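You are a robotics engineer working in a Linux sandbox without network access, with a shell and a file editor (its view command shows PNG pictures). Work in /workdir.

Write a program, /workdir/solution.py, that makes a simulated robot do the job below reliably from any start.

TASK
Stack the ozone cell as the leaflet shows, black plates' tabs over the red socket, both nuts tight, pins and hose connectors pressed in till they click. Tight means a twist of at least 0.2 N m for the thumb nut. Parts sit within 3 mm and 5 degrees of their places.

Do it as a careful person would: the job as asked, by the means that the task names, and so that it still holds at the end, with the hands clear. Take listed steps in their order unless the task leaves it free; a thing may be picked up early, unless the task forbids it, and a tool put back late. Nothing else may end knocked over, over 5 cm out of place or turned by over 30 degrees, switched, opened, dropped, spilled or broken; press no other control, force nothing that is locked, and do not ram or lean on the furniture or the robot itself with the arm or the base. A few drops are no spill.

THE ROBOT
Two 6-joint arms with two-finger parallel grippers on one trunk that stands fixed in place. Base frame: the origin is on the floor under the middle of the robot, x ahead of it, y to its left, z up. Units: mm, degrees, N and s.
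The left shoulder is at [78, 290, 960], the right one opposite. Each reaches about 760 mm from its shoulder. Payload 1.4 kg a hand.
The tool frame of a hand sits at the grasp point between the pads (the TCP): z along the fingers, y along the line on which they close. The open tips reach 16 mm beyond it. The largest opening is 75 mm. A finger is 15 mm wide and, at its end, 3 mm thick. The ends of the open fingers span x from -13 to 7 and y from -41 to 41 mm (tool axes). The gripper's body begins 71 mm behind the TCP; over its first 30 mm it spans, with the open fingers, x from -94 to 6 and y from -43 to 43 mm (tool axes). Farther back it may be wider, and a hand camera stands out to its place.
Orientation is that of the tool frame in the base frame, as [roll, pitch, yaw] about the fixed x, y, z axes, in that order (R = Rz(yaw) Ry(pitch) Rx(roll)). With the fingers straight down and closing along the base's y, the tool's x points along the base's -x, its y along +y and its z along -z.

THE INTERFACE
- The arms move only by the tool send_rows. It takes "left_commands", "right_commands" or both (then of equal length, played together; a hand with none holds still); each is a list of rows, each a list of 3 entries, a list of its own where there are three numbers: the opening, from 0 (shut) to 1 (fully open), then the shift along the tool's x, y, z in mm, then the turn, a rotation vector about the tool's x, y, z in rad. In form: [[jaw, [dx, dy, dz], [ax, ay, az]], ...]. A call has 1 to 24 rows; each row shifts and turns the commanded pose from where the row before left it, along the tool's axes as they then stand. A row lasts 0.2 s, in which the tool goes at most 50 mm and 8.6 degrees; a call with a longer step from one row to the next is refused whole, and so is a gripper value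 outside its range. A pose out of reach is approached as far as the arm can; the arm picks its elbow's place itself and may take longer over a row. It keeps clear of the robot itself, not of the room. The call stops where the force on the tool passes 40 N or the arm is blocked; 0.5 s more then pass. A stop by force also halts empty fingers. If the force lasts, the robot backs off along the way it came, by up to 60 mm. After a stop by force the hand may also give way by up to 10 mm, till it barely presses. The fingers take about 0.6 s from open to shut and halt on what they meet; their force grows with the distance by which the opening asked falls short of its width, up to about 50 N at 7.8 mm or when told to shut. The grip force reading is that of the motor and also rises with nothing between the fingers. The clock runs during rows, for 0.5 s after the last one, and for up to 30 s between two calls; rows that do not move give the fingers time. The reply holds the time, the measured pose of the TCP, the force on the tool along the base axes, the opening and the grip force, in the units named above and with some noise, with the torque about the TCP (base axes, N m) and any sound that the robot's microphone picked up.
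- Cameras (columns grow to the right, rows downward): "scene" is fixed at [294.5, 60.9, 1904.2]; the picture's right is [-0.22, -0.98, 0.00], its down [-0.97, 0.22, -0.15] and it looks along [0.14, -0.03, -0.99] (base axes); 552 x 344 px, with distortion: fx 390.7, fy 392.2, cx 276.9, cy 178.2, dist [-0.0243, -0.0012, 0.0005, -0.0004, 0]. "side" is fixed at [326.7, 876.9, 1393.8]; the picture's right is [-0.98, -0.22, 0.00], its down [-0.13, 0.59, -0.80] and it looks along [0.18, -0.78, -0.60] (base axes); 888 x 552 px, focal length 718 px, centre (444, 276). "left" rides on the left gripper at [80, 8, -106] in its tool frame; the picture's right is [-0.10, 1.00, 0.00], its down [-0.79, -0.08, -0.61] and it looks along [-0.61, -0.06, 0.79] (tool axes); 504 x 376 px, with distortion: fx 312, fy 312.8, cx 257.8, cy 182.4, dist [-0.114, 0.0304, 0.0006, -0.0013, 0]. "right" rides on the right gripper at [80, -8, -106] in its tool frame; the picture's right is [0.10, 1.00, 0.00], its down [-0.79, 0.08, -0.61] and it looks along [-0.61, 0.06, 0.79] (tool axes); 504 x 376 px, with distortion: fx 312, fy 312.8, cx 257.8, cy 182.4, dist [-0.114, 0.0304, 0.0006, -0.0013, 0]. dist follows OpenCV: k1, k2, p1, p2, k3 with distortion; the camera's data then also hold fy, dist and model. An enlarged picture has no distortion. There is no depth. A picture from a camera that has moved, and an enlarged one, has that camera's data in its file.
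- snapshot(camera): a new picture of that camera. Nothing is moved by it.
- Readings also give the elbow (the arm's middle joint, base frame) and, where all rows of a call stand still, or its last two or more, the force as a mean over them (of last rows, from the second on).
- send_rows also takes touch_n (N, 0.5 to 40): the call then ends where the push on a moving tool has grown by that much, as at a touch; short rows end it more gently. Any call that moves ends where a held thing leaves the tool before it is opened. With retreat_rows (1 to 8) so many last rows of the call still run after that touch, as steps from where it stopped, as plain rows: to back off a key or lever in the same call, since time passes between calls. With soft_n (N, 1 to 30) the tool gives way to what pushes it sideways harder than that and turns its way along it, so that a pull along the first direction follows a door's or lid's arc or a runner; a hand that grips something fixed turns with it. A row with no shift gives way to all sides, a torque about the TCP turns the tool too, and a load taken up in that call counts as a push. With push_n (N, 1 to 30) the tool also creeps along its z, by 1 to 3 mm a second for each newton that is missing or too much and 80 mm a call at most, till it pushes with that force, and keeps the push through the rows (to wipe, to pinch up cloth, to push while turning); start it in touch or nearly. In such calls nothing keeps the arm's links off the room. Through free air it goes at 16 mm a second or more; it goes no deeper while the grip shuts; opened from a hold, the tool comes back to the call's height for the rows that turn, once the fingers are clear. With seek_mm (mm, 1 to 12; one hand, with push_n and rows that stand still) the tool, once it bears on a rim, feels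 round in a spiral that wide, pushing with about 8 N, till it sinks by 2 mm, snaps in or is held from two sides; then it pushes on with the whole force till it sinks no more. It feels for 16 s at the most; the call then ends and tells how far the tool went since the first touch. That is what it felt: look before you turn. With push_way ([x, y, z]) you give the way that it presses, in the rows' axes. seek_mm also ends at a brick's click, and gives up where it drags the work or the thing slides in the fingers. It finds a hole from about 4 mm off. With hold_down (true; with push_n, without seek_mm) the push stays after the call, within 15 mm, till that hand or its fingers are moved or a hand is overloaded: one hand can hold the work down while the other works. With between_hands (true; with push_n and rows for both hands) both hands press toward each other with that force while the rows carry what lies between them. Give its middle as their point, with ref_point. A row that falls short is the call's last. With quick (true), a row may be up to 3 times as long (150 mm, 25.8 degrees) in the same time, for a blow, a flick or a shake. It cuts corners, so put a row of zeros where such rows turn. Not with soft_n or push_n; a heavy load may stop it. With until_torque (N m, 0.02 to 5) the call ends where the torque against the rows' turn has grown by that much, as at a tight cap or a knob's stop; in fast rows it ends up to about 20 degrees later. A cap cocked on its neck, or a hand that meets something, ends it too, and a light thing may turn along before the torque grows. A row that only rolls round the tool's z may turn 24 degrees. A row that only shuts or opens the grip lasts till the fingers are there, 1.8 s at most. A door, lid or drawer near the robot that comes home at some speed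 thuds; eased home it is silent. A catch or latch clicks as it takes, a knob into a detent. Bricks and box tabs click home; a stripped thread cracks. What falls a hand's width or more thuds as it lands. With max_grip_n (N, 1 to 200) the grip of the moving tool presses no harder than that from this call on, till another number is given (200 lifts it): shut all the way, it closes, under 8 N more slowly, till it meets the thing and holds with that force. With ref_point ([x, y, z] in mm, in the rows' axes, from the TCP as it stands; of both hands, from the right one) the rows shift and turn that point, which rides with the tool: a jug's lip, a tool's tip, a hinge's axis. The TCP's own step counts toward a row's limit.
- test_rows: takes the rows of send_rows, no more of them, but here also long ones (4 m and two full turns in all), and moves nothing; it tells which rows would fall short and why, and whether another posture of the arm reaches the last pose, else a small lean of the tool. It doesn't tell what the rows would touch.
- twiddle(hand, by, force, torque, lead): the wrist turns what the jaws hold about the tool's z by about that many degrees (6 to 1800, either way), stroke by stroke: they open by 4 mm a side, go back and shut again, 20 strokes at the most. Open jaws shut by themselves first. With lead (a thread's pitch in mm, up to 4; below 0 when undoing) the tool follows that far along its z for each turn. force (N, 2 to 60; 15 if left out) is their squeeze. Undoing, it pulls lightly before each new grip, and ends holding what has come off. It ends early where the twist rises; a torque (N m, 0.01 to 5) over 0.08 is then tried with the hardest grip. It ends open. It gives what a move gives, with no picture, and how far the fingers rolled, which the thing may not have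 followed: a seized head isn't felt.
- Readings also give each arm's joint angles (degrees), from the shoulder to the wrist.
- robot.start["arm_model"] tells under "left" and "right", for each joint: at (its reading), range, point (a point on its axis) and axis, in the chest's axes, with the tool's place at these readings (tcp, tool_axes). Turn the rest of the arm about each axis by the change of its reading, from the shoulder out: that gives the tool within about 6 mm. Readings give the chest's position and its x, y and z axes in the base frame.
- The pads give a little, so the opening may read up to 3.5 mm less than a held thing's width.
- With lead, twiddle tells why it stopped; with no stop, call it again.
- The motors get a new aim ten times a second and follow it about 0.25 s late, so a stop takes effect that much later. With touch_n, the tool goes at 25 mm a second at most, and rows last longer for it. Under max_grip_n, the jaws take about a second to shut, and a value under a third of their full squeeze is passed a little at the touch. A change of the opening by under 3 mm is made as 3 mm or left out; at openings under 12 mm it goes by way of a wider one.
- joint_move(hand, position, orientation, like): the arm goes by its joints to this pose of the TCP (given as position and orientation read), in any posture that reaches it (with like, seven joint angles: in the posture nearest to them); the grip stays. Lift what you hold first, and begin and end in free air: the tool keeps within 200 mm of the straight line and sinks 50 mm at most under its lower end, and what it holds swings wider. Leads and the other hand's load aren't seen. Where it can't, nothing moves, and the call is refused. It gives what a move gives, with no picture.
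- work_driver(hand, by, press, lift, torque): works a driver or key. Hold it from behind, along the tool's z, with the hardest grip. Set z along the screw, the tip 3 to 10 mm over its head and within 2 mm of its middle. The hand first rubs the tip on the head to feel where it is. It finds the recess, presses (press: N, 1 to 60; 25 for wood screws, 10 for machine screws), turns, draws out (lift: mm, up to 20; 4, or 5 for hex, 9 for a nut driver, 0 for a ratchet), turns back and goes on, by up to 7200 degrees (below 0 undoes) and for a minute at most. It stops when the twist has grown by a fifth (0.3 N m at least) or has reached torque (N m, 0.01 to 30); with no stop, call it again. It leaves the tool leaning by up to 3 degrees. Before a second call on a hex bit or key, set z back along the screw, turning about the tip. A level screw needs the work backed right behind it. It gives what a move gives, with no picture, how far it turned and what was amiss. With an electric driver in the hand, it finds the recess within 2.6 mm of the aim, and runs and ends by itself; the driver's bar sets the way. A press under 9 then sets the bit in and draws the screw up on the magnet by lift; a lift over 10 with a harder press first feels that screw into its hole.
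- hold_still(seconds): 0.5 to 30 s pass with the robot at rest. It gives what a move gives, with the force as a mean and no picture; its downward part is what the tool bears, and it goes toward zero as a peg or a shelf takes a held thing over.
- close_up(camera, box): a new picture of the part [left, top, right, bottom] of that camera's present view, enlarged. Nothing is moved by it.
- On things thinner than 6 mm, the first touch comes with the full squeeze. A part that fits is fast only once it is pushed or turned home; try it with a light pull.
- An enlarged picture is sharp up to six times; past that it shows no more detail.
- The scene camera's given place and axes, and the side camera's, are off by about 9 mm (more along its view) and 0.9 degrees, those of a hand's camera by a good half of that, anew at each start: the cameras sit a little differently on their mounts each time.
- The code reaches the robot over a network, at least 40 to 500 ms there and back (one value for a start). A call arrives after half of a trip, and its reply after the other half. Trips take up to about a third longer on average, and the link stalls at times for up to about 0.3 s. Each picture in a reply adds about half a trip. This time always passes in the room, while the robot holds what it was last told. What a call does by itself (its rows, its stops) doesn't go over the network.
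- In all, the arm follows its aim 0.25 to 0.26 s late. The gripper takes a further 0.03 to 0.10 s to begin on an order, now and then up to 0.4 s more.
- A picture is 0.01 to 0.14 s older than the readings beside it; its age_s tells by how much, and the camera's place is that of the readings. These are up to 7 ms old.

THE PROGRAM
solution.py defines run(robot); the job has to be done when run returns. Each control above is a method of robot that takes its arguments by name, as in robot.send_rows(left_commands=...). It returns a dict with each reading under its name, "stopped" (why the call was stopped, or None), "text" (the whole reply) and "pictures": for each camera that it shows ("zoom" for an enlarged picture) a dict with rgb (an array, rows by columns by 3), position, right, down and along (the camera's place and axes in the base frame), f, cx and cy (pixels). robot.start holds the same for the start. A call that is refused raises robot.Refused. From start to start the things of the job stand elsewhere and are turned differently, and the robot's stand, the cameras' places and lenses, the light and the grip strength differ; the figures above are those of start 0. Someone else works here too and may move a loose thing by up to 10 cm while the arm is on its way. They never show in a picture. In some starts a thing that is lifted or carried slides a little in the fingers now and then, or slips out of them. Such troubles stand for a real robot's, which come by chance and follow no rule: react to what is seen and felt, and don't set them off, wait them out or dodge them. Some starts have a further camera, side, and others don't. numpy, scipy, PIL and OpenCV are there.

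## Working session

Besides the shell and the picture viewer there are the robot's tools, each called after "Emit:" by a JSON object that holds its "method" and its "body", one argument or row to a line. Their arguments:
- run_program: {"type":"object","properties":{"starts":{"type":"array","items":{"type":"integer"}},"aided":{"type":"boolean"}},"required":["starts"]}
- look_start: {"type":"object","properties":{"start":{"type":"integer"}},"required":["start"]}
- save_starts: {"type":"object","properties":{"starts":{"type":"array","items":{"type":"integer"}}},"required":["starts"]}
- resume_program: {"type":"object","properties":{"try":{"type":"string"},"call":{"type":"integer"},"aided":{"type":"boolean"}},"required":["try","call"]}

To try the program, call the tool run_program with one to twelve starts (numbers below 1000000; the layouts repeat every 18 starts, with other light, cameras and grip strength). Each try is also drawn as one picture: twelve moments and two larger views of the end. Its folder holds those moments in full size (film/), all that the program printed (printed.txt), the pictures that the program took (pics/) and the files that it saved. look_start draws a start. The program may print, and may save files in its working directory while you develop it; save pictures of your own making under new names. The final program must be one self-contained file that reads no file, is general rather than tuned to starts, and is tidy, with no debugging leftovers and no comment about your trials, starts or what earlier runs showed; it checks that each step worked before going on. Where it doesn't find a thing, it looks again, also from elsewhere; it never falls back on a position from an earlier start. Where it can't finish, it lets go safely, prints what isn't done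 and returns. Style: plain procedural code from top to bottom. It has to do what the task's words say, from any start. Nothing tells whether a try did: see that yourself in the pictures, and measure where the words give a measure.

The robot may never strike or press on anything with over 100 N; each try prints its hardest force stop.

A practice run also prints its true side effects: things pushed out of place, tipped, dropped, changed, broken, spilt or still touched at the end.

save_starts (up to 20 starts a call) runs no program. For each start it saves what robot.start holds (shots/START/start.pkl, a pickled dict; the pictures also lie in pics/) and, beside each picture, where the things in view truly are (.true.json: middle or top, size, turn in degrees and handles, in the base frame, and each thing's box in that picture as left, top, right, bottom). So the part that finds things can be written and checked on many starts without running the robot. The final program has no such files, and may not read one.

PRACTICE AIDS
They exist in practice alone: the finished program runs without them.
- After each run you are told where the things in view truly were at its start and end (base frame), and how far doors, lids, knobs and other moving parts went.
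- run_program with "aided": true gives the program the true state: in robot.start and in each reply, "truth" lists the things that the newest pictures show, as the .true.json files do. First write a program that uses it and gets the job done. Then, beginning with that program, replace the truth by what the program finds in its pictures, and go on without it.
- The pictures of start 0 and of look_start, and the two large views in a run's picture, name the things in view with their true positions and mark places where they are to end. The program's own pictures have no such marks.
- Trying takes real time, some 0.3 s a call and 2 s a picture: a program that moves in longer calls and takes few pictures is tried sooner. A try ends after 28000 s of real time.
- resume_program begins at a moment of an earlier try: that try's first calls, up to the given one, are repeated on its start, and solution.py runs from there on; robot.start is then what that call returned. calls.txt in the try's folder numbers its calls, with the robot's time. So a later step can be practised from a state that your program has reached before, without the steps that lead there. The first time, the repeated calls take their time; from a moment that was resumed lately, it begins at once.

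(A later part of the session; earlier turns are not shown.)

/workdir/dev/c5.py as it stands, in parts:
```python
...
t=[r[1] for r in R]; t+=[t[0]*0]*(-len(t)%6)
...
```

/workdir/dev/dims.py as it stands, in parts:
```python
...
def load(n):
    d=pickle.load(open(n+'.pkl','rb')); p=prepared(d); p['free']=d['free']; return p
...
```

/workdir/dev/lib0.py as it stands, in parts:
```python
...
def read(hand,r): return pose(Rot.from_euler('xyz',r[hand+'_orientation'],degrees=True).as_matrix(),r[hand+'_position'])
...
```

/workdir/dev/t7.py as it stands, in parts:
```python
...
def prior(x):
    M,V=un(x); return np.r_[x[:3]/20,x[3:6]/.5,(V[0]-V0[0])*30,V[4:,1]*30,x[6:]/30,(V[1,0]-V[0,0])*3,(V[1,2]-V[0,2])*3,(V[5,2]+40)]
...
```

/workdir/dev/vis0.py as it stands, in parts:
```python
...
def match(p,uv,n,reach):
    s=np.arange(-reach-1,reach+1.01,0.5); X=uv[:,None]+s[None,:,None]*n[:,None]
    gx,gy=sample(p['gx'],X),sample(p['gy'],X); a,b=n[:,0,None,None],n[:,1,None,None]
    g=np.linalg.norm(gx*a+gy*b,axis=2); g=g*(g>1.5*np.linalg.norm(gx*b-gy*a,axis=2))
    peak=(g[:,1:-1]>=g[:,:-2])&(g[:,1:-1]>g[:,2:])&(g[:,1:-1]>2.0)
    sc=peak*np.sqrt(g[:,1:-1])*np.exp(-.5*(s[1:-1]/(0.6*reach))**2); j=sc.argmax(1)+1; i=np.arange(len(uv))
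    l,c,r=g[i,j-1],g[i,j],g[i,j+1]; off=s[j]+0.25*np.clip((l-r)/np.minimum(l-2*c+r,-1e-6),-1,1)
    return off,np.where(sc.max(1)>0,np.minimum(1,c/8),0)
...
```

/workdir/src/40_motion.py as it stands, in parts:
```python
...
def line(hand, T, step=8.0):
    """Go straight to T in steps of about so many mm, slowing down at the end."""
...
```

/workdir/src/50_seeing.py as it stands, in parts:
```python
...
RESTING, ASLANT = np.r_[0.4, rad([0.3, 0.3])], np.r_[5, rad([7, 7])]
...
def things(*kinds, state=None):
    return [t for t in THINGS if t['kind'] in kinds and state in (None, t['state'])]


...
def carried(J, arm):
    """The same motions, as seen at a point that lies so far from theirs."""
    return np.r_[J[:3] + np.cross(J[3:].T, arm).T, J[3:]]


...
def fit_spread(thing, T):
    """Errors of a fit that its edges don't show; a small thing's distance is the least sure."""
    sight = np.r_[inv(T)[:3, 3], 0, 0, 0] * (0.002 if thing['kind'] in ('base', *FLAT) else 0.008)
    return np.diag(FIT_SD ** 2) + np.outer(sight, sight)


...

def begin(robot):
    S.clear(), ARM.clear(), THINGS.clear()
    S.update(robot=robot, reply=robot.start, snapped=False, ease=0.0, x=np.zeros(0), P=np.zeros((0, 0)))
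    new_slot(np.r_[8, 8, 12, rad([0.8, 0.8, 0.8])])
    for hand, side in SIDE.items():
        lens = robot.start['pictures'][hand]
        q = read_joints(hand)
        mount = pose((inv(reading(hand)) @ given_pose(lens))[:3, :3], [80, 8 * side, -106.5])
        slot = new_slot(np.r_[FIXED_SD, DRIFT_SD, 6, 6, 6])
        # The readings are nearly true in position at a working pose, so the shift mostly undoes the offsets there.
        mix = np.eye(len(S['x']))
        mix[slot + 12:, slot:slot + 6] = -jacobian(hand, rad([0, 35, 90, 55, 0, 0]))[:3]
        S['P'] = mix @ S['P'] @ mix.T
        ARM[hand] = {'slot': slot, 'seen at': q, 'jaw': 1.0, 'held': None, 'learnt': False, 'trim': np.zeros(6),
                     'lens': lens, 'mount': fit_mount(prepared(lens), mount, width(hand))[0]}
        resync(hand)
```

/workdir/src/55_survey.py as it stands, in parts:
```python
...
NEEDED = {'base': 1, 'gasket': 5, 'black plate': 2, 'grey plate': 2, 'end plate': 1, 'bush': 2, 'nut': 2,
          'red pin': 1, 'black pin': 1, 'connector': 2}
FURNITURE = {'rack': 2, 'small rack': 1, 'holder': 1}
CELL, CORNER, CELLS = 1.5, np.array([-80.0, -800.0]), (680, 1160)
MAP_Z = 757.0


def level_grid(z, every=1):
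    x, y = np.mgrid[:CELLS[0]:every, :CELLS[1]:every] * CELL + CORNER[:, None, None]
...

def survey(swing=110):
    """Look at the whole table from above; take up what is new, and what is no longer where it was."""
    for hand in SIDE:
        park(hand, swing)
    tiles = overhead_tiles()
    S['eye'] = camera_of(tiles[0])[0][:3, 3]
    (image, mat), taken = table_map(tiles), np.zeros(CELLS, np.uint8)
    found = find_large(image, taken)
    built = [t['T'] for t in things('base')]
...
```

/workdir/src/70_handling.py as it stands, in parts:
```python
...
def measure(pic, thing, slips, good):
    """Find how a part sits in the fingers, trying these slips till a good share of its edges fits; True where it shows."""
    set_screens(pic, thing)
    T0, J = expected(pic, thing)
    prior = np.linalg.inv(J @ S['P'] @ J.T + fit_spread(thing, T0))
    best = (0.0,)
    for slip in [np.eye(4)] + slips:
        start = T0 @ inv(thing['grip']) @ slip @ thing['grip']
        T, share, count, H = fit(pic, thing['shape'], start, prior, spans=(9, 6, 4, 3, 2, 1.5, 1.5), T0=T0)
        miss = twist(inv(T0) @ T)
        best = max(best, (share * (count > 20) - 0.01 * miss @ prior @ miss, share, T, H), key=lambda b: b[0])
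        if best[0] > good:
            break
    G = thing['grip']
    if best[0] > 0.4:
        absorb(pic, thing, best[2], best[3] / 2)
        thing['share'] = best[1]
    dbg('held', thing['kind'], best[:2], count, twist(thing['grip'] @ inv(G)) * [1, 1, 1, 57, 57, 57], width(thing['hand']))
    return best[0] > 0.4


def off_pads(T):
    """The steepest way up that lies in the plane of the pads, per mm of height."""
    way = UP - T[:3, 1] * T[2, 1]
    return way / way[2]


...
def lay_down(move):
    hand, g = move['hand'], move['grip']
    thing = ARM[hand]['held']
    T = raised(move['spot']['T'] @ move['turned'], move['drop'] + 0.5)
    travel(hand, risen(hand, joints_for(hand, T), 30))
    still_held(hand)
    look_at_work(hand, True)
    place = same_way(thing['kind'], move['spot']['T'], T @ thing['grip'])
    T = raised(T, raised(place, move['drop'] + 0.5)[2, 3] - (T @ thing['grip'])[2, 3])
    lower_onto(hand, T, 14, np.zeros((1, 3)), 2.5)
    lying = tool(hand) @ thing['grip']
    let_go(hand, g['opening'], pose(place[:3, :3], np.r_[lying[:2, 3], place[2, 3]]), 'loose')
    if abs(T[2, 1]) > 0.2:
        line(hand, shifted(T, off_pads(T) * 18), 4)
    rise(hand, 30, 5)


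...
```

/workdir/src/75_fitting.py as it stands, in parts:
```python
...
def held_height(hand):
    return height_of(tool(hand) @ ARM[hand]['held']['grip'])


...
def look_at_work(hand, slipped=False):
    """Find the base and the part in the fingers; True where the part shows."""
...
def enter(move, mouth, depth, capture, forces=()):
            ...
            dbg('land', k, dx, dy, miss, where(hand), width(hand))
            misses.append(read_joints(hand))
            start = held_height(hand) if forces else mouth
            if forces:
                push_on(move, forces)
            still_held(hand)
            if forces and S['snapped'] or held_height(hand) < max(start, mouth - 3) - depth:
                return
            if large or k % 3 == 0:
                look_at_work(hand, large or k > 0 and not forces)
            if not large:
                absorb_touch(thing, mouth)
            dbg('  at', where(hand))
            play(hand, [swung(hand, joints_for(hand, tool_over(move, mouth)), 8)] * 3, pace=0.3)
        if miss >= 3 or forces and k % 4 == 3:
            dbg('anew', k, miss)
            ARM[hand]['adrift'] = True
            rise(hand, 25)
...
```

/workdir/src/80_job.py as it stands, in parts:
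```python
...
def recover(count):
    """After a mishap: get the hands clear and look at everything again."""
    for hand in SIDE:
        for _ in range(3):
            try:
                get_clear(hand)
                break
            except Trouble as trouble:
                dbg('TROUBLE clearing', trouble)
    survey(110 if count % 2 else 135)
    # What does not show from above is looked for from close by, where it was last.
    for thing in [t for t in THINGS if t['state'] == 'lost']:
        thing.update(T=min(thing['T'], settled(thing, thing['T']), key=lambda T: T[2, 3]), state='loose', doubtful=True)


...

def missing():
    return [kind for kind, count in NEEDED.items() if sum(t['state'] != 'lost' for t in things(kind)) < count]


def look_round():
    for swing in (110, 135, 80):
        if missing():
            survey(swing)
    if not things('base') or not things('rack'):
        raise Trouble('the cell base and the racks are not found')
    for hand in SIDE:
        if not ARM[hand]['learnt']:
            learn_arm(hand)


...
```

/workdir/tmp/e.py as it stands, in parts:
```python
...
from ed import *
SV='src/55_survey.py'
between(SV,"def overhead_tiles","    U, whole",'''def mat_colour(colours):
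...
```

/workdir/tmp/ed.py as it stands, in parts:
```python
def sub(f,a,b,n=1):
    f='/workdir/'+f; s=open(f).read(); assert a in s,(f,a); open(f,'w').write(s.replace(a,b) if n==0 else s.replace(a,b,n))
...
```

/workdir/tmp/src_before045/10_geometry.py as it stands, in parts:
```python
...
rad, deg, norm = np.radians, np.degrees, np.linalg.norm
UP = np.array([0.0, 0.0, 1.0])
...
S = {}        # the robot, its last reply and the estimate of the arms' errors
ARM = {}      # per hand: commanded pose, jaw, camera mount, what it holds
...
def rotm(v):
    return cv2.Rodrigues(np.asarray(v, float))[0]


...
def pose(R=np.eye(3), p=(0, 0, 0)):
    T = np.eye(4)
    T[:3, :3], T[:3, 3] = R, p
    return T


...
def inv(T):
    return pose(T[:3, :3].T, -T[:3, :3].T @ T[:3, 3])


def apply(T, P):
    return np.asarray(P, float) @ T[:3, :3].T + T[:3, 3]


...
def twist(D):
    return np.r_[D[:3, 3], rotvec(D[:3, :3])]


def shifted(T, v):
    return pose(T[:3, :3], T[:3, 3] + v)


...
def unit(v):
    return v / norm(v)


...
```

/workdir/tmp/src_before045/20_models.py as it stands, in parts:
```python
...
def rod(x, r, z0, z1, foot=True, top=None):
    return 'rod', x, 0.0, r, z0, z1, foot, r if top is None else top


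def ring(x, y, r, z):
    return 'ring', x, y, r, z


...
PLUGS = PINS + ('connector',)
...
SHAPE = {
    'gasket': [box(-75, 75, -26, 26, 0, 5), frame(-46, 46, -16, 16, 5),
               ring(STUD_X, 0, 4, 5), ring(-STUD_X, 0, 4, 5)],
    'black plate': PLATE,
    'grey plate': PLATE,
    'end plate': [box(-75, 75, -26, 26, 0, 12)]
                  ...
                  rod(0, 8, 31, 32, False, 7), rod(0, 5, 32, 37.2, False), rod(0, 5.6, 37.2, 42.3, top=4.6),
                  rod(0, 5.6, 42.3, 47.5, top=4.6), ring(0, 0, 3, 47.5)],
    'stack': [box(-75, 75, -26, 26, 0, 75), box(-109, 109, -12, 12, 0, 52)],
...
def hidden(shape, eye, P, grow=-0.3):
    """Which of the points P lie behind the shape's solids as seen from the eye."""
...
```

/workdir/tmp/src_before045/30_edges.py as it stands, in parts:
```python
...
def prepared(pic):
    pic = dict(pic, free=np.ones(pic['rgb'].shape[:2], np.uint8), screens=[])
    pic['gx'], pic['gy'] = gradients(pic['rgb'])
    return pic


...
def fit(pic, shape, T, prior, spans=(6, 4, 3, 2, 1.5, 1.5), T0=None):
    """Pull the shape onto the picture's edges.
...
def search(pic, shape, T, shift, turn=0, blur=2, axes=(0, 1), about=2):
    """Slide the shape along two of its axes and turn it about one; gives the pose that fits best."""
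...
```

View /workdir/tmp/a.png

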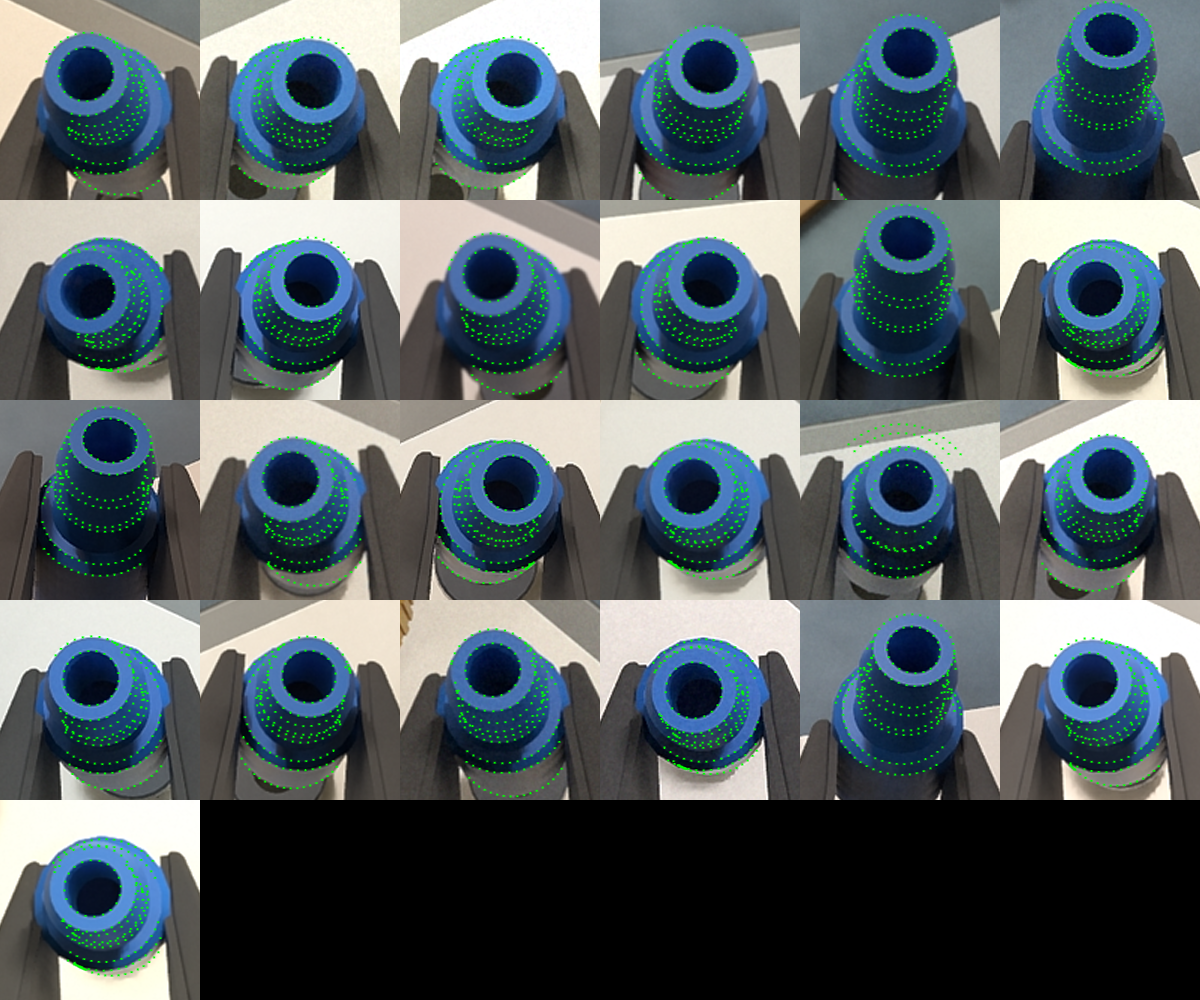

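```bash
cd /workdir && cp -r src tmp/src_045plus && python3 - <<'E'
import sys; sys.path.insert(0,'tmp')
from ed import *
sub('src/20_models.py',"rod(0, 5.6, 42.3, 47.5, top=4.6), ring(0, 0, 3, 47.5)],","rod(0, 5.6, 42.3, 47.5, top=4.5), ring(0, 0, 2.9, 47.5)],")
sub('src/50_seeing.py',"def begin(robot):",'''def end_on_poses(pic, T):
    """How a held connector that points at the camera may sit: its end face is found, and the rest swung about that."""
    face, middle = [ring(0, 0, 2.9, 47.5), ring(0, 0, 4.5, 47.5)], [0, 0, 47.5]
    starts = [search(pic, face, shifted(T, unit(apply(T, middle)) * d), 9, blur=1)[0] for d in range(-18, 19, 6)]
    fits = [fit(pic, face, U, [5, 5, 5, 0.002, 0.002, 0.002], spans=(3, 2, 1.5, 1.5)) for U in starts]
    U = max(fits, key=lambda f: f[1] * np.trace(f[3][:2, :2]))[0]
    pivot, across = apply(U, middle), ARM[pic['hand']]['mount'][1, :3]
    return [pose(rotm(across * a), pivot) @ pose(p=-pivot) @ U for a in rad(np.arange(-20, 21, 2.5))]


def begin(robot):''')
sub('src/70_handling.py','''    best = (0.0,)
    for slip in [np.eye(4)] + slips:
        start = T0 @ inv(thing['grip']) @ slip @ thing['grip']
        T, share, count, H = fit(pic, thing['shape'], start, prior, spans=(9, 6, 4, 3, 2, 1.5, 1.5), T0=T0)
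''','''    starts = [T0] + [T0 @ inv(thing['grip']) @ slip @ thing['grip'] for slip in slips]
    spans, best = (9, 6, 4, 3, 2, 1.5, 1.5), (0.0,)
    if thing['kind'] == 'connector' and unit(T0[:3, 3]) @ T0[:3, 2] < -0.75:
        starts, spans, good = [T0] + end_on_poses(pic, T0), spans[-3:], 1.0
    for start in starts:
        T, share, count, H = fit(pic, thing['shape'], start, prior, spans, T0)
''')
sub('src/70_handling.py','''    if abs(T[2, 1]) > 0.2:
        line(hand, shifted(T, off_pads(T) * 18), 4)''','''    if thing['kind'] in PLUGS:
        # A rod may roll aside, but hardly slides along.
        i, aside = slice(thing['slot'], thing['slot'] + 3), np.cross(UP, place[:3, 2])
        S['P'][i, i] = np.diag(np.square([1.8, 1.8, RESTING[0]])) + 4 ** 2 * np.outer(aside, aside)
    if abs(T[2, 1]) > 0.2:
        line(hand, shifted(T, off_pads(T) * 18), 4)''')
sub('src/75_fitting.py','''            if large or k % 3 == 0:
                look_at_work''','''            if thing['kind'] == 'connector' and held_height(hand) > mouth + 3:
                # It bears on the rim, so it stands farther out of the fingers than it seemed.
                thing.update(grip=thing['grip'] @ pose(p=UP * (mouth - held_height(hand))), share=1.0)
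                look_at_work(hand, True)
                misses = []
            elif large or k % 3 == 0:
                look_at_work''')
sub('src/80_job.py',"    survey(110 if count % 2 else 135)","    survey(SWINGS[(count - 1) % len(SWINGS)])")
sub('src/80_job.py','''def missing():
    return [kind for kind, count in NEEDED.items() if sum(t['state'] != 'lost' for t in things(kind)) < count]


def look_round():
    for swing in (110, 135, 80):
        if missing():
            survey(swing)''','''def look_round():
    """Find the things from above, with the arms elsewhere as long as one is missing; then learn the arms' errors."""
    for swing in SWINGS:
        if any(len(things(kind)) < count for kind, count in dict(NEEDED, **FURNITURE).items()):
            survey(swing)''')
sub('src/55_survey.py',"def survey(swing=110):","def survey(swing):")
sub('src/55_survey.py',"MAP_Z = 757.0\n","MAP_Z = 757.0\n# How far the folded arms are swung aside for a look from above; each way leaves another patch hidden.\nSWINGS = (110, 15, 135, 70)\n")
E
grep -n "survey(\|missing(" src/*.py dev/*.py | head -20
cat > dev/c6.py <<'E'
exec(open('/workdir/dev/c5.py').read().split('def one')[0])
def one(c):
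    run,name,lands=c
    d=pickle.load(open(f'{run}/{name}.pkl','rb')); free=d['free']; pic=prepared(d); pic['free']=free; ARM[pic['hand']]={'mount':d['mount']}
    M=d['mount']; T=min([T for k,T in d['things'] if k=='connector'],key=lambda T:norm(apply(M@T,[0,0,24])))
    out='%s %s |'%(run[5:],name)
    if unit(T[:3,3])@T[:3,2]>-0.75: return None
    for off in (-6,0,6):
        G=M@T@pose(p=(0,0,off)); T0=inv(M)@G
        J=np.kron(np.eye(2),G[:3,:3].T)@carried(np.eye(6),G[:3,3]); prior=np.linalg.inv(J@np.diag(np.square([3.1,.9,3.1,.03,.1,.02]))@J.T+fit_spread({'kind':'connector'},T0)); R=[]
        for U in [T0]+end_on_poses(pic,T0):
            V,share,count,H=fit(pic,SHAPE['connector'],U,prior,(2,1.5,1.5),T0)
            miss=twist(inv(T0)@V); R.append((share-0.01*miss@prior@miss,share,V))
        best=max(R,key=lambda b:b[0]); e=twist(inv(T)@best[2]); out+=' %.2f/%.2f(%.1f %.1f)'%(best[0],best[1],norm(e[:2]),e[2])
    return out
cv2.setNumThreads(1)
with Pool(2) as p: R=[r for r in p.map(one,cases) if r]
for r in R: print(r)
E
OMP_NUM_THREADS=1 OPENBLAS_NUM_THREADS=1 python3 dev/c6.py
```

```text
src/55_survey.py:328:def survey(swing):
src/80_job.py:165:    survey(SWINGS[(count - 1) % len(SWINGS)])
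src/80_job.py:189:            survey(swing)
dev/debug.py:59:    survey(); dbg('survey',[t['kind'] for t in THINGS].__len__())
dev/o3.py:9:def load_survey(s):
dev/o3.py:15:    tiles=load_survey(s); t0=time.time(); im=table_map(tiles); F=find_all(im)
dev/o4.py:4:    tiles=load_survey(s); im=table_map(tiles); out=[]
dev/o5.py:4:    tiles=load_survey(s); im=table_map(tiles); F=find_all(im); row=[]
dev/o6.py:6:    tiles=load_survey(s); overhead_tiles=lambda:tiles
dev/o6.py:8:    survey()
dev/sv.py:26:        tiles=tiles_of(fs); overhead_tiles=lambda:tiles; survey()
dev/t1.py:32:    attempt(look_round); checkpoint('start'); dbg('missing',missing(),len(THINGS))
dev/v1.py:4:    tiles=load_survey(s); im=table_map(tiles)[0]
dev/v1.py:6:    survey()
dev/v10.py:3:    tiles=load_survey(s); image=table_map(tiles)
dev/v2.py:4:    tiles=load_survey(s); im=table_map(tiles)
dev/v2.py:6:    overhead_tiles=lambda:tiles; survey(); t=min(things('connector','nut'),key=lambda t:norm(t['T'][:2,3]-p)); c=middle_of(t['kind'],t['T'])
dev/v3.py:9:    tiles=load_survey(s); image=table_map(tiles); taken=np.zeros(CELLS,np.uint8); F=find_large(image,taken)
042_start55 p840 | 0.59/0.62(0.2 0.7) 0.62/0.62(0.3 1.2) 0.61/0.63(0.3 1.7)
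042_start61 p1098 | 0.65/0.69(0.1 0.1) 0.69/0.69(0.1 0.3) 0.65/0.68(0.1 0.5)
042_start61 p1154 | 0.63/0.66(0.1 0.1) 0.66/0.66(0.1 0.4) 0.64/0.67(0.1 0.6)
042_start62 p857 | 0.62/0.67(0.1 1.6) 0.67/0.67(0.1 1.7) 0.66/0.68(0.1 1.9)
042_start62 p910 | 0.59/0.63(0.2 1.4) 0.63/0.63(0.2 1.5) 0.61/0.63(0.2 1.6)
042_start63 p1006 | 0.60/0.64(0.3 0.8) 0.64/0.64(0.3 0.8) 0.63/0.65(0.5 1.1)
042_start63 p1101 | 0.60/0.62(0.2 -0.5) 0.63/0.63(0.3 -0.2) 0.60/0.63(0.3 0.1)
042_start65 p963 | 0.61/0.66(0.2 1.4) 0.66/0.66(0.2 1.6) 0.63/0.65(0.2 1.8)
042_start66 p1146 | 0.57/0.61(0.2 1.1) 0.62/0.62(0.2 1.3) 0.60/0.62(0.4 2.3)
042_start67 p1203 | 0.66/0.70(0.1 0.3) 0.71/0.71(0.1 0.5) 0.68/0.71(0.1 0.8)
042_start68 p930 | 0.63/0.67(0.1 0.6) 0.66/0.66(0.2 0.7) 0.62/0.65(0.2 0.8)
042_start68 p1022 | 0.67/0.70(0.1 -0.5) 0.69/0.69(0.1 -0.2) 0.63/0.67(0.1 -0.1)
042_start71 p943 | 0.65/0.68(0.0 0.4) 0.67/0.67(0.1 0.5) 0.65/0.68(0.2 0.7)
045_start75 p1017 | 0.54/0.58(1.1 1.4) 0.63/0.63(0.4 2.1) 0.61/0.62(0.8 2.2)
045_start75 p1076 | 0.63/0.67(0.2 0.5) 0.66/0.66(0.2 0.6) 0.64/0.66(0.2 0.8)
045_start76 p984 | 0.59/0.62(0.2 -0.4) 0.62/0.62(0.2 -0.2) 0.60/0.63(0.2 0.1)
045_start76 p1052 | 0.51/0.54(4.0 -10.2) 0.50/0.50(0.1 0.8) 0.43/0.43(0.0 5.0)
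045_start77 p1104 | 0.65/0.66(0.4 -1.9) 0.67/0.67(0.3 -1.4) 0.62/0.67(0.3 -1.1)
045_start78 p1094 | 0.66/0.69(0.1 0.4) 0.70/0.70(0.1 0.6) 0.68/0.70(0.1 0.8)
045_start79 p1125 | 0.61/0.65(0.2 0.2) 0.65/0.66(0.2 0.5) 0.63/0.65(0.3 0.8)
045_start82 p989 | 0.61/0.65(0.2 1.1) 0.66/0.66(0.1 1.6) 0.65/0.67(0.0 2.0)
045_start83 p964 | 0.64/0.66(0.1 -0.8) 0.65/0.66(0.1 -0.2) 0.62/0.65(0.1 0.0)
045_start83 p1009 | 0.59/0.63(0.0 0.5) 0.64/0.64(0.1 0.7) 0.61/0.63(0.1 1.0)
045_start84 p1111 | 0.65/0.68(0.1 -0.3) 0.69/0.69(0.1 -0.1) 0.65/0.68(0.2 0.3)
045_start87 p1006 | 0.62/0.65(0.1 0.2) 0.66/0.66(0.1 0.4) 0.63/0.66(0.1 0.5)
```

```bash
cd /workdir && for s in 79 84 87; do echo == $s; grep -n "does not find its socket" runs/045_start$s/log.txt | head -3; done; n=$(grep -n "does not find its socket" runs/045_start84/log.txt | head -1 | cut -d: -f1); awk -v n=$n 'NR>=n-95 && NR<=n-45' runs/045_start84/log.txt | cut -c1-200
```

```text
== 79
317:840 TROUBLE the pin does not find its socket
== 84
328:857 TROUBLE the pin does not find its socket
== 87
313:832 TROUBLE the pin does not find its socket
724 stroke 79.0 149.7 0 False 0.01
731 stroke 78.6 149.2 0 False 0.10
737 TEXT stopped in row 11 (left hand): the torque grew by the amount asked; the commanded pose is now the measured one
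737 stroke 78.2 147.4 1 False 0.04
742 TEXT stopped in row 2 (left hand): the torque grew by the amount asked; the commanded pose is now the measured one
743 TEXT stopped in row 6 (left hand): the torque grew by the amount asked; the commanded pose is now the measured one
743 stroke 78.0 3.52 2 True 0.01
748 aim left [-1.4 -0.4 -1.8 0.2 -0.1 -0.1]
756 TEXT stopped in row 3 (left hand): the torque grew by the amount asked; the commanded pose is now the measured one
757 TEXT stopped in row 15 (left hand): the torque grew by the amount asked; the commanded pose is now the measured one
757 stroke 78.0 17.4 1 True 0.07
760 CK 13 clock 1722.2 real 1784
760 move red pin [498.6 -332.3 746. ] r[w15 50/0>50/0 d0]
761 aim left [-0.3 0.9 2.6 -0.2 0.2 -0.1]
768 look red pin (0.85 112 0.47) [499.3 -331.9 746. ] <p768>
772 down -0.13 [-0.5 0.2 -0.1] (0.20 -0.70 1.30)
779 base (end plate base) (0.73 89 2.41) [0.7 0.3 0.7 -0.8 2.3 2. ] <p779>
780 held red pin (0.66 0.67) 199 [0.9 0.4 1. -0. -0.7 -0.1] 13.4
780 tip <p780>
781 held red pin (0.62 0.64) 187 [-2.1 0.1 0.2 0.2 2.7 -0. ] 13.4
781 near <p781>
782 over [96.7 -0.2 108. ] tilt[0.1 -0.3] F[-0.3 0.9 -0. ] 
785 land 0 0.00 0.00 0.33 [98.6 0.4 38.7] tilt[0.2 -0.2] F[0.5 -0.2 1.1] 13.4
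786 up 0 0 [98.7 -1. 40.7] tilt[-0. 0.] F[4.6 -4.4 -0.8]
787 peck [100.1 -0.5 23.5] tilt[-0.2 0.1] F[-1.3 -0.5 1.5] 
788 up 0 0 [99.7 -0.4 25.3] tilt[-0.1 0.1] F[-0.9 -0.5 -0.9]
789 peck [100.4 -1.8 21.7] tilt[-0.3 0.4] F[-0.1 0.9 3.7] 
790 push 4 [99.2 -1. 20.1] tilt[0.4 -0.2] F[-0.7 2.1 2.3]
791 push 7 [99.4 -0.4 18.1] tilt[0.5 -0.1] F[-0.9 -0.3 9.4]
792 push 0 [100.6 -2.3 21. ] tilt[0.1 0.3] F[0.3 -0.4 4.1]
793 up 0 0 [99.8 -1.2 24.2] tilt[0.1 0.3] F[1.7 -2.4 -0.1]
794 peck [100.8 -2. 21.3] tilt[-0.2 0.6] F[-0.3 0.1 4.7] 
795 push 4 [99.8 -0.9 19.4] tilt[0.5 -0.1] F[-3.5 3.4 4.3]
796 push 7 [98.7 -1.3 17.7] tilt[0.7 -0.1] F[-0.3 -0.1 9.3]
797 push 0 [100.4 -2.2 20.5] tilt[0.4 0.2] F[-3.2 3.1 3.3]
798 up 1.50 0.00 [100.6 -1.7 23.9] tilt[0.4 0.2] F[1.7 -2. -1.6]
799 peck [101. -2. 20.7] tilt[0.1 0.4] F[-0.6 0.3 5.4] 
800 push 4 [98. -3.1 19.4] tilt[0.6 -0. ] F[-0.8 1. 2.7]
801 push 7 [97.9 -2.4 17.6] tilt[0.9 -0.1] F[-1.6 2.4 6.6]
802 push 0 [99.1 -3.9 20.1] tilt[0.5 0.3] F[-4.4 4. 1.6]
803 up -0.75 1.30 [98.4 -2.6 25. ] tilt[0.1 0.6] F[3.3 -1.5 -0.3]
804 peck [99.5 -3.3 21.6] tilt[-0.4 1. ] F[-2.4 0.8 2.6] 
805 push 4 [97.9 -3.3 19.1] tilt[0.6 0.1] F[-0.5 2.6 4.2]
806 push 7 [97.8 -3. 17.5] tilt[0.7 0.1] F[-0.5 1.7 9.5]
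807 push 0 [99.1 -4.6 20.3] tilt[0.3 0.4] F[-1.2 1.4 3.5]
808 up -0.75 -1.30 [98.7 -4.1 25.7] tilt[0.2 0.5] F[2.8 -2.7 0. ]
809 peck [99.6 -3.9 20.8] tilt[-0.1 0.6] F[-1.6 1.3 2.2] 
810 push 4 [98.1 -3.4 19.1] tilt[0.5 0.1] F[-2. 2.1 3.5]
811 push 7 [97.8 -3.1 17.4] tilt[0.7 0. ] F[0.3 0.2 9.3]
812 push 0 [99.4 -4.3 20.4] tilt[0.2 0.3] F[-1.3 2.7 3.8]
813 up -1.50 0.00 [99.9 -2.3 24.7] tilt[-0.1 0.6] F[1.7 -3. -0.6]
```

```bash
cd /workdir && awk 'NR>=284 && NR<=362' runs/045_start84/log.txt | grep -v "push [47] \| up " | cut -c1-170; echo; awk 'NR>=236 && NR<=345' runs/045_start79/log.txt | grep -v "push [47] \| up \|stroke\|torque" | cut -c1-150
```

```text
814 peck [100.9 -2.4 21.4] tilt[-0.5 0.8] F[-1.4 1.3 2.1] 
817 push 0 [101. -2.6 20.5] tilt[0.2 0.2] F[-2. 2.1 3.9]
819 peck [100.5 -3.5 20.5] tilt[-0. 0.5] F[0.6 -1.5 5.3] 
822 push 0 [99.7 -4.4 19.9] tilt[0.3 0.2] F[-0.3 1. 3.4]
824 peck [101.2 -2.2 20.9] tilt[-0.2 0.7] F[-3.5 2.8 3. ] 
827 push 0 [100.3 -3.7 20.2] tilt[0.3 0.2] F[-1.6 1.2 2.2]
829 peck [101.8 -2.2 20.2] tilt[0.1 0.4] F[-1.5 0.5 5.3] 
832 push 0 [100.5 -3.2 20.1] tilt[0.3 0.2] F[-1.2 2.4 1.4]
834 peck [100.7 -3.2 21.6] tilt[-0.8 1.3] F[0.8 0.5 2.7] 
837 push 0 [99.8 -4.8 20.1] tilt[0.3 0.4] F[-2.3 4.1 0.4]
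839 peck [99.6 -5.3 20.5] tilt[-0.3 0.7] F[0.1 -0.1 3.9] 
842 push 0 [100. -5. 20.] tilt[0.1 0.3] F[-1.3 2.9 3.4]
844 peck [101.3 -3.3 21.4] tilt[-1. 1.] F[-1.3 1.2 3. ] 
847 push 0 [102. -3. 19.9] tilt[0.1 0.1] F[0.7 -1.7 4.1]
849 peck [101.2 -4.2 20. ] tilt[-0.2 0.4] F[-0.6 1. 4.3] 
852 push 0 [100.6 -4.5 19.5] tilt[0.3 0.2] F[-2. 2.7 3. ]
854 peck [102.4 -2.3 20.9] tilt[-0.5 0.9] F[-1. 0.5 1.4] 
857 push 0 [101.2 -4.2 19.4] tilt[0.4 0.4] F[0.1 0.5 2.4]
857 TROUBLE the pin does not find its socket
859 aim right [5.2 0.8 2. -0.1 0.6 0.1]
863 base (base) (0.88 80 2.17) [0.8 0.2 0.5 -1. 2.1 2.1] <p863>
864 held red pin (0.83 0.83) 170 [0.3 -0.2 -0.1 -0.5 1. 0.5] 13.4
864 tip <p864>
865 held red pin (0.87 0.87) 164 [-0.5 -0. -0.1 0. 0.8 0. ] 13.4
865 near <p865>
874 aim left [0.4 -0.2 0.9 0. -0. 0.1]
885 move red pin [368.3 -44. 742.9] l[w15 31/0>-55/0 d0]
891 look red pin (0.56 177 1.50) [366.2 -42.5 742.8] <p891>
894 down -0.24 [-1.2 1.9 -0.2] (-0.70 -0.10 1.90)
902 base (end plate base) (0.85 116 1.94) [0.2 -0.1 -0.1 2.5 -0.3 2.5] <p902>
903 held red pin (0.86 0.87) 114 [0.6 -0.1 -1. -0.3 -4. -0.3] 13.1
903 tip <p903>
904 held red pin (0.84 0.85) 131 [-0.3 -0.1 0.4 0. -0. -0. ] 13.1
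904 near <p904>
905 over [99.6 3.4 102. ] tilt[-0.7 -0.8] F[-0.8 -0.7 0.6] 
908 land 0 0.00 0.00 0.35 [97.9 1.1 38. ] tilt[0.3 -0.5] F[-0.7 1.5 0.8] 13.1
910 peck [99. -1. 22.9] tilt[0.1 0.5] F[-0.2 0.5 0.8] 
912 peck [99.2 -0.7 13.6] tilt[0.3 0.2] F[-0.1 0.7 0.7] 
914 push 8 [101.5 -0.8 10.2] tilt[-0.4 -0.2] F[-1.7 0.6 6.8]
915 push 11 [102. -1.1 8.9] tilt[-0.5 -0.1] F[-1.1 1.6 11.8]
916 push 0 [99.1 -1.5 13.4] tilt[0.8 -0.2] F[0.8 -0.1 1.1]
918 left False [502.2 188.8 754.4] 
918 press red pin 3.29 l[w15 10/0>10/0 d0]
923 look red pin (0.83 122 1.11) [502.8 188.8 753.5] <p923>
928 down -2.01 [-0.9 0.5 -2. ] (-1.50 0.20 0.00)
929 gripped [99.4 -0.5 10.1] tilt[-0.2 -0. ] F[-0.2 0.5 1.2] 
931 push 8 [99.8 -0.5 9.1] tilt[0.1 -0.1] F[-1.5 -3.2 6.4]
932 push 11 [99.9 -0.1 8.2] tilt[0.1 -0.1] F[0.4 -0.3 9.8]
933 push 14 [100. 0.3 7.5] tilt[0.1 -0.1] F[0.7 1. 12. ]

749 look red pin (0.88 124 5.25) [534.4 -423.4 745.9] <p749>
754 down -1.41 [-0.7 -0.5 -1.4] (-0.10 0.60 0.20)
761 base (end plate base) (0.79 132 1.67) [-1.2 0.1 0.4 -2.5 -3.4 2. ] <p761>
762 held red pin (0.72 0.73) 190 [-0.4 0.4 -1.9 0. 1.9 -0.1] 13.5
762 tip <p762>
763 held red pin (0.63 0.67) 185 [-0.1 0.1 2.1 0. -0.1 0. ] 13.5
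763 near <p763>
764 over [95.8 2. 105.4] tilt[0.4 -0.5] F[-1.6 0.4 -0.7] 
768 land 0 0.00 0.00 0.39 [98.3 2. 36.8] tilt[0.2 -0.5] F[-0.5 0.2 0.5] 13.7
770 peck [99.8 0.3 24.5] tilt[-0.2 0.1] F[-0.2 0.8 2.4] 
772 peck [100.3 0.4 24.4] tilt[-0.1 0. ] F[-1.9 1.2 4.3] 
775 push 0 [100. 0.2 22.4] tilt[0.1 0.1] F[-1.7 1.7 -0.4]
777 peck [98.7 -1. 21.9] tilt[0. -0.] F[-2.1 3. 4.1] 
780 push 0 [98.6 -1.6 22.6] tilt[0. 0.1] F[-0.6 0.4 -1.4]
782 peck [100.2 0.5 21.7] tilt[0. 0.] F[-2.8 1.1 4.7] 
785 push 0 [100.7 0.3 22.2] tilt[0.1 0.2] F[0.2 -0.4 -0.8]
787 peck [99.1 -0.6 22. ] tilt[-0.2 0.4] F[-0.5 1.1 4.3] 
790 push 0 [98.8 -1. 21.4] tilt[0.2 0. ] F[-2.7 3.3 2.1]
792 peck [99.2 -1.3 21.4] tilt[-0.2 0.2] F[-1.3 1.7 4.5] 
795 push 0 [100.4 -0.9 21.8] tilt[0.1 0. ] F[-0. -0.5 -0.2]
797 peck [99.2 -1.2 21.9] tilt[-0.4 0.3] F[-0.1 0.5 5.4] 
800 push 0 [100.1 -0.7 20.9] tilt[0.2 -0.1] F[-0.7 1.5 2.7]
802 peck [100.2 -0.6 21. ] tilt[0. 0.1] F[-0.6 1. 4.7] 
805 push 0 [101. -0.7 21.5] tilt[0.2 0.2] F[-0.3 -0.3 -0.1]
807 peck [101.3 0.3 21.2] tilt[-0. 0.4] F[0. 0.6 4.1] 
810 push 0 [101.4 -0.4 20.4] tilt[0.4 0.1] F[-2.4 1.3 2.7]
812 peck [101.5 -0.2 20.2] tilt[0.4 0.1] F[-1.1 1.1 3.2] 
815 push 0 [100.7 -1.9 21.1] tilt[0.1 0.5] F[3.2 -3.4 1.3]
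817 peck [100.3 -1.5 21.5] tilt[-0.6 0.8] F[-0.3 0.8 2.8] 
820 push 0 [100.2 -1.9 20.2] tilt[0.2 0.1] F[-0.6 1.4 2.8]
822 peck [99.8 -2.4 20.6] tilt[-0.2 0.2] F[0. 1.6 3.9] 
825 push 0 [101.6 -0.8 20.6] tilt[-0.1 -0. ] F[-1.2 0.8 2.5]
827 peck [100. -2.1 21.9] tilt[-0.8 0.5] F[-0.3 0.9 3.4] 
830 push 0 [100.7 -1.9 20.4] tilt[-0. -0.3] F[0.1 -1.5 2.8]
832 peck [101.1 -1.4 20.1] tilt[-0.1 -0.1] F[-0.6 0.4 4.7] 
835 push 0 [102.3 -0.8 21.2] tilt[-0.2 0.1] F[2.1 -2.7 0.1]
837 peck [102.7 0. 21.1] tilt[-0.4 0.4] F[-0.1 -0.7 3.4] 
840 push 0 [102.6 -0.7 20.1] tilt[0. 0.] F[-1. 1.5 2.6]
840 TROUBLE the pin does not find its socket
842 aim right [4.6 1.2 2.2 -0.2 0.6 0. ]
846 base (base) (0.78 189 7.05) [-1.5 0.2 0.4 -2.6 -4. 2.4] <p846>
847 held red pin (0.79 0.79) 162 [1.3 -0. 1.1 0.1 0.4 -0. ] 13.7
847 tip <p847>
848 held red pin (0.80 0.81) 196 [-1.5 0.1 0.4 0.1 1.7 -0.1] 13.7
848 near <p848>
856 aim left [0.9 -0.1 2.4 0. 0.2 0.1]
867 move red pin [417.6 -144.9 742.9] l[w15 41/0>-45/0 d0]
873 look red pin (0.50 164 2.97) [413.4 -147.1 742.9] <p873>
876 down -0.43 [-1.8 2.2 -0.4] (-1.50 1.40 1.10)
884 base (end plate base) (0.79 120 1.42) [0.2 0.1 0.1 -3.5 -1.2 -0.9] <p884>
885 held red pin (0.87 0.90) 229 [-1.4 -0.1 3.8 0.1 -4.3 -0. ] 13.3
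885 tip <p885>
886 held red pin (0.90 0.90) 123 [-0.3 -0. 0.3 0. 0. 0. ] 13.3
886 near <p886>
887 over [100.5 4.3 100.1] tilt[-1. -0.8] F[0.2 2.6 0.5] 
893 land 0 0.00 0.00 0.15 [98.3 2.9 35.4] tilt[0.1 -0.9] F[0.8 -2.9 -0.5] 13.3
895 peck [98.7 0.3 20.7] tilt[0.1 0. ] F[-0.9 -0.1 0.7] 
897 peck [98.3 -0.3 14.1] tilt[0.5 -0.1] F[0.1 -0. -0. ] 
899 push 8 [99.9 0.8 8.4] tilt[-0.5 -0.1] F[0.5 -0. 9.1]
900 push 11 [99.7 1.3 7.8] tilt[-0.2 -0.5] F[-0.4 0.2 11.9]
901 push 0 [96.7 0.3 11. ] tilt[0.8 -0.2] F[-1.2 2.8 0.8]
903 left False [510.6 133.3 754.4] 
903 press red pin 3.37 l[w15 10/0>10/0 d0]
909 look red pin (0.75 126 0.85) [510.8 132.7 755. ] <p909>
```

```bash
cd /workdir && python3 - <<'E'
import glob,re,os
rows=[]
for f in sorted(glob.glob('runs/04[025]_start*/log.txt')):
    L=open(f).read().split('\n')
    for i,l in enumerate(L):
        m=re.search(r'move (red|black) pin .*?([lr])\[w15 (-?\d+)/\S+>(-?\d+)/\S+ d\d+\]$',l)
        if not m: continue
        lands=0;pk=[];end=''
        for x in L[i+1:]:
            if ' land ' in x: lands+=1
            if ' peck ' in x: pk.append(re.search(r'\[ ?(\S+) +(\S+) +(\S+?) ?\]',x).groups())
            if re.match(r'\d+ left ',x) or 'TROUBLE' in x or ' move ' in x: end=' '.join(x.split()[1:8])[:30]; break
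        rows.append((int(m.group(4)),f[5:16],m.group(1),m.group(2),lands,len(pk),end,' '.join('%s,%s,%s'%p for p in pk[1:3]+pk[3:][-1:])))
for r in sorted(rows):
    if r[5]>2 or abs(r[0])>35 or 'TROU' in r[6]: print(*r)
print(len(rows))
E
```

```text
-55 045_start84 red l 1 2 left False [502.2 188.8 754.4] 99.2,-0.7,13.6
-50 045_start87 red l 1 2 left False [497.1 228.1 754.3] 98.2,0.5,13.4
-45 045_start79 red l 1 2 left False [510.6 133.3 754.4] 98.3,-0.3,14.1
20 045_start75 black r 1 3 left True [502.3 -54.1 753.4] -97.3,-2.2,22. -98.3,-0.5,14.1
30 045_start82 black r 1 3 left True [496.7 39.6 753.3] -97.2,0.2,21.4 -97.8,-2.4,14.3
40 045_start77 red r 1 2 left False [560.3 90.4 754.2] 98.6,1.1,14.5
45 045_start75 red r 1 14 left False [501.5 144.1 754.4] 98.5,1.,21.2 97.7,-0.1,22. 99.9,-1.,18.5
45 045_start78 red r 1 6 left False [497.6 140. 754. ] 98.5,-0.1,19.8 99.2,0.4,19.3 98.5,-2.1,18.5
45 045_start79 red r 1 15 TROUBLE the pin does not find  100.3,0.4,24.4 98.7,-1.,21.9 102.7,0.,21.1
50 045_start76 red r 1 15 left False [450.8 239.3 754.1] 99.8,0.4,23.6 96.6,-1.5,20.6 101.2,-0.5,19.6
50 045_start83 red r 1 7 left False [454.5 226.1 754.2] 100.5,0.6,24.3 97.9,-0.3,19.5 100.2,-0.9,19.5
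50 045_start84 red r 1 15 TROUBLE the pin does not find  100.4,-1.8,21.7 100.8,-2.,21.3 102.4,-2.3,20.9
50 045_start88 red l 1 2 left False [443.7 292.7 754.3] 96.8,1.1,13.4
60 045_start87 red r 1 15 TROUBLE the pin does not find  98.9,0.6,23.7 97.3,-0.3,23.8 99.7,0.5,23.4
70 045_start82 red l 1 2 left False [497.2 237.3 754.3] 98.2,1.3,14.4
23
```

```bash
cd /workdir && python3 - <<'E'
import glob,re,os,collections
import numpy as np
np.set_printoptions(precision=2,suppress=True,linewidth=200)
R=collections.defaultdict(list)
for f in sorted(glob.glob('runs/04[025]_start*/log.txt')):
    kind=None
    for l in open(f):
        m=re.match(r'\d+ move (.*?) \[',l)
        if m: kind=m.group(1)
        m=re.match(r'\d+ set (\S+) \[(.*?)\] <(p\d+)',l)
        if m:
            v=[float(m.group(1))]+[float(x) for x in m.group(2).split()]; R[kind].append(v)
            if v[0]<0.55 and kind!='bush' or abs(v[3])>1.8 or max(map(abs,v[4:6]))>2: print(f[5:16],kind,l.strip())
for k,v in R.items():
    v=np.array(v); print(k,len(v),'unseen',(v[:,0]==0).sum(),'share pct',np.percentile(v[:,0],[5,25,50]),'max',np.abs(v[:,1:]).max(0))
E
grep -n "dbg" src/*.py | cut -c1-140
```

```text
040_start24 10 bush 362 set 0.67 [1.3 0.9 -5.1 -0.8 1.1 0. ] <p362>
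040_start25 10 bush 358 set 0.00 [-0. -0. 0. -0. -0. -0.] <p358>
040_start31 3 grey plate 184 set 0.69 [-1.3 0.1 2. -0. -0.1 -0. ] <p184>
040_start31 10 bush 423 set 0.00 [0. -0. 0. -0. -0. 0.] <p423>
042_start54 0 gasket 106 set 0.97 [-0.6 0.6 -0.3 -2.6 -0.2 -0.1] <p106>
042_start54 4 gasket 256 set 0.92 [-0.1 1. 0.6 -2.6 -0.5 0. ] <p256>
042_start54 7 grey plate 379 set 0.72 [0.2 0.2 2.2 0.5 1.3 -0.1] <p379>
042_start55 11 bush 401 set 0.65 [1.3 -1.1 -5.4 1. 1.2 -0. ] <p401>
042_start58 10 bush 363 set 0.58 [-1.5 0.2 -5.1 -0.1 -1.3 0. ] <p363>
042_start58 11 bush 391 set 0.61 [-1.4 -0.2 -4.2 0.1 -1.3 -0. ] <p391>
042_start66 7 grey plate 329 set 0.66 [0.7 -0.5 2. 0.1 0.5 0.1] <p329>
042_start66 10 bush 426 set 0.00 [-0. 0. -0. -0. -0. 0.] <p426>
042_start67 0 gasket 96 set 0.99 [-1. 0.4 2. -0.3 0.5 0.2] <p096>
042_start71 10 bush 453 set 0.69 [0. 1.5 -4.7 -1.3 0.1 0. ] <p453>
045_start75 gasket 85 set 0.98 [-1.3 0.3 2. -0.6 0.1 0.1] <p085>
045_start75 black plate 112 set 0.00 [-0. -0. 0. 0. -0. 0.] <p112>
045_start75 gasket 202 set 0.96 [1.4 0.3 2.2 -1.1 0. -0.1] <p202>
045_start75 grey plate 326 set 0.69 [-0.7 -0.3 1.9 0.2 0.1 0.3] <p326>
045_start76 bush 445 set 0.62 [-1.7 0.2 -4.5 -0.1 -1.4 -0. ] <p445>
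045_start77 grey plate 356 set 0.79 [0.2 0.8 2.2 -0.3 0.3 0.1] <p356>
045_start78 bush 503 set 0.65 [-1. -1.3 -5.4 1.2 -0.9 0. ] <p503>
045_start82 bush 489 set 0.60 [-1.8 0.2 -5.5 -0.1 -1.6 0. ] <p489>
045_start87 bush 440 set 0.62 [1. 1.4 -5.8 -1.3 0.8 0. ] <p440>
045_start88 bush 400 set 0.69 [-1.6 -0. -5. 0. -1.4 0. ] <p400>
0 gasket 21 unseen 0 share pct [0.89 0.94 0.97] max [1.9 1.1 2.  2.6 0.5 0.5]
1 black plate 21 unseen 0 share pct [0.71 0.81 0.86] max [1.  1.  1.7 0.8 0.7 0.4]
2 gasket 21 unseen 0 share pct [0.93 0.96 0.97] max [0.8 0.9 1.  1.7 0.3 0.5]
3 grey plate 21 unseen 0 share pct [0.69 0.73 0.8 ] max [1.4 1.3 2.  0.5 0.8 0.5]
4 gasket 21 unseen 0 share pct [0.94 0.97 0.99] max [1.1 1.1 1.4 2.6 0.5 0.9]
5 black plate 21 unseen 0 share pct [0.79 0.83 0.86] max [1.6 0.9 0.7 1.  0.6 0.5]
6 gasket 21 unseen 0 share pct [0.91 0.97 0.98] max [1.5 1.2 1.2 0.7 0.4 0.5]
7 grey plate 21 unseen 0 share pct [0.65 0.71 0.75] max [1.3 0.9 2.2 1.2 1.3 0.4]
8 gasket 20 unseen 0 share pct [0.91 0.95 0.97] max [1.6 0.8 0.7 1.2 0.5 0.6]
9 end plate 18 unseen 0 share pct [0.81 0.88 0.92] max [0.8 1.1 1.4 1.3 0.6 0.5]
10 bush 18 unseen 3 share pct [0.   0.68 0.82] max [1.5 1.5 5.1 1.3 1.3 0. ]
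11 bush 18 unseen 0 share pct [0.64 0.77 0.82] max [1.4 1.1 5.4 1.  1.3 0. ]
gasket 54 unseen 0 share pct [0.94 0.96 0.96] max [2.1 1.1 2.2 1.2 0.6 0.4]
black plate 22 unseen 1 share pct [0.72 0.82 0.84] max [1.1 0.9 1.1 0.7 0.6 0.5]
grey plate 22 unseen 0 share pct [0.69 0.73 0.77] max [1.2 1.1 2.2 0.7 1.  0.4]
end plate 10 unseen 0 share pct [0.86 0.91 0.94] max [0.7 1.1 1.8 0.9 0.3 0.3]
bush 20 unseen 0 share pct [0.62 0.69 0.77] max [1.8 1.4 5.8 1.3 1.6 0. ]
src/40_motion.py:88:        dbg('REFUSED aim')
src/40_motion.py:90:    dbg('aim', hand, twist(inv(pose_from(position, angles)) @ reading(hand)) * [1, 1, 1, 57, 57, 57])
src/50_seeing.py:230:    dbg_fit = S['last fit'] = (T, share, count, miss @ np.linalg.solve(spread, miss))
src/70_handling.py:81:        dbg('learn', hand, len(found), deg(offsets(hand)), pic=pic)
src/70_handling.py:115:    dbg('look', thing['kind'], S['last fit'][1:], thing['T'][:3, 3], pic=pic)
src/70_handling.py:172:    dbg('inspect', kind, [f[0] for f in fits], thing['T'][:3, 3], thing['T'][:3, 2], pic=pic)
src/70_handling.py:204:    dbg('held', thing['kind'], best[:2], count, twist(thing['grip'] @ inv(G)) * [1, 1, 1, 57, 57, 57], width(thing['h
src/70_handling.py:248:    dbg('down', short, (tool(hand) - T)[:3, 3], S['reply'][hand + '_force'])
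src/70_handling.py:336:        dbg('drag', d, (tool(hand) - goal)[:3, 3], S['reply'][hand + '_force'])
src/75_fitting.py:37:    dbg('base', [t['kind'] for t in seen], S['last fit'][1:], deg(offsets(hand)), pic=pic)
src/75_fitting.py:42:        dbg('tip', pic=pic)
src/75_fitting.py:46:    dbg('near', pic=pic)
src/75_fitting.py:109:            dbg('push', force, where(hand))
src/75_fitting.py:128:            dbg('land', k, dx, dy, miss, where(hand), width(hand))
src/75_fitting.py:145:            dbg('  at', where(hand))
src/75_fitting.py:148:            dbg('anew', k, miss)
src/75_fitting.py:165:        dbg('ledge', dx, dy, turn, held_height(hand), S['reply'][hand + '_force'])
src/75_fitting.py:173:    dbg('low', move['place'][2, 3], held_height(hand), S['reply'][hand + '_force'], width(hand))
src/75_fitting.py:180:    dbg('set', share, twist(inv(base_pose() @ move['place']) @ thing['T']) * [1, 1, 1, 57, 57, 57], pic=pic)
src/75_fitting.py:195:    dbg('low', held_height(hand), S['reply'][hand + '_force'])
src/75_fitting.py:258:        dbg('stroke', height, deg(done), stops, tight, S['reply'][hand + '_moment'][2])
src/77_plugs.py:19:        dbg(' up', dx, dy, where(hand))
src/77_plugs.py:21:        dbg('peck', where(hand), true_of(hand))
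src/77_plugs.py:37:    dbg('left', S['snapped'], T[:3, 3], true_of(hand, thing))
src/77_plugs.py:49:    dbg('over', where(hand), true_of(hand))
src/77_plugs.py:75:    dbg('press', thing['kind'], cost, move=(thing, dict(move, drop=0)))
src/77_plugs.py:78:    dbg('gripped', where(hand), true_of(hand))
src/80_job.py:72:    dbg('move', thing['kind'], thing['T'][:3, 3], move=(thing, move))
src/80_job.py:164:                dbg('TROUBLE clearing', trouble)
src/80_job.py:181:            dbg('TROUBLE', trouble)
```

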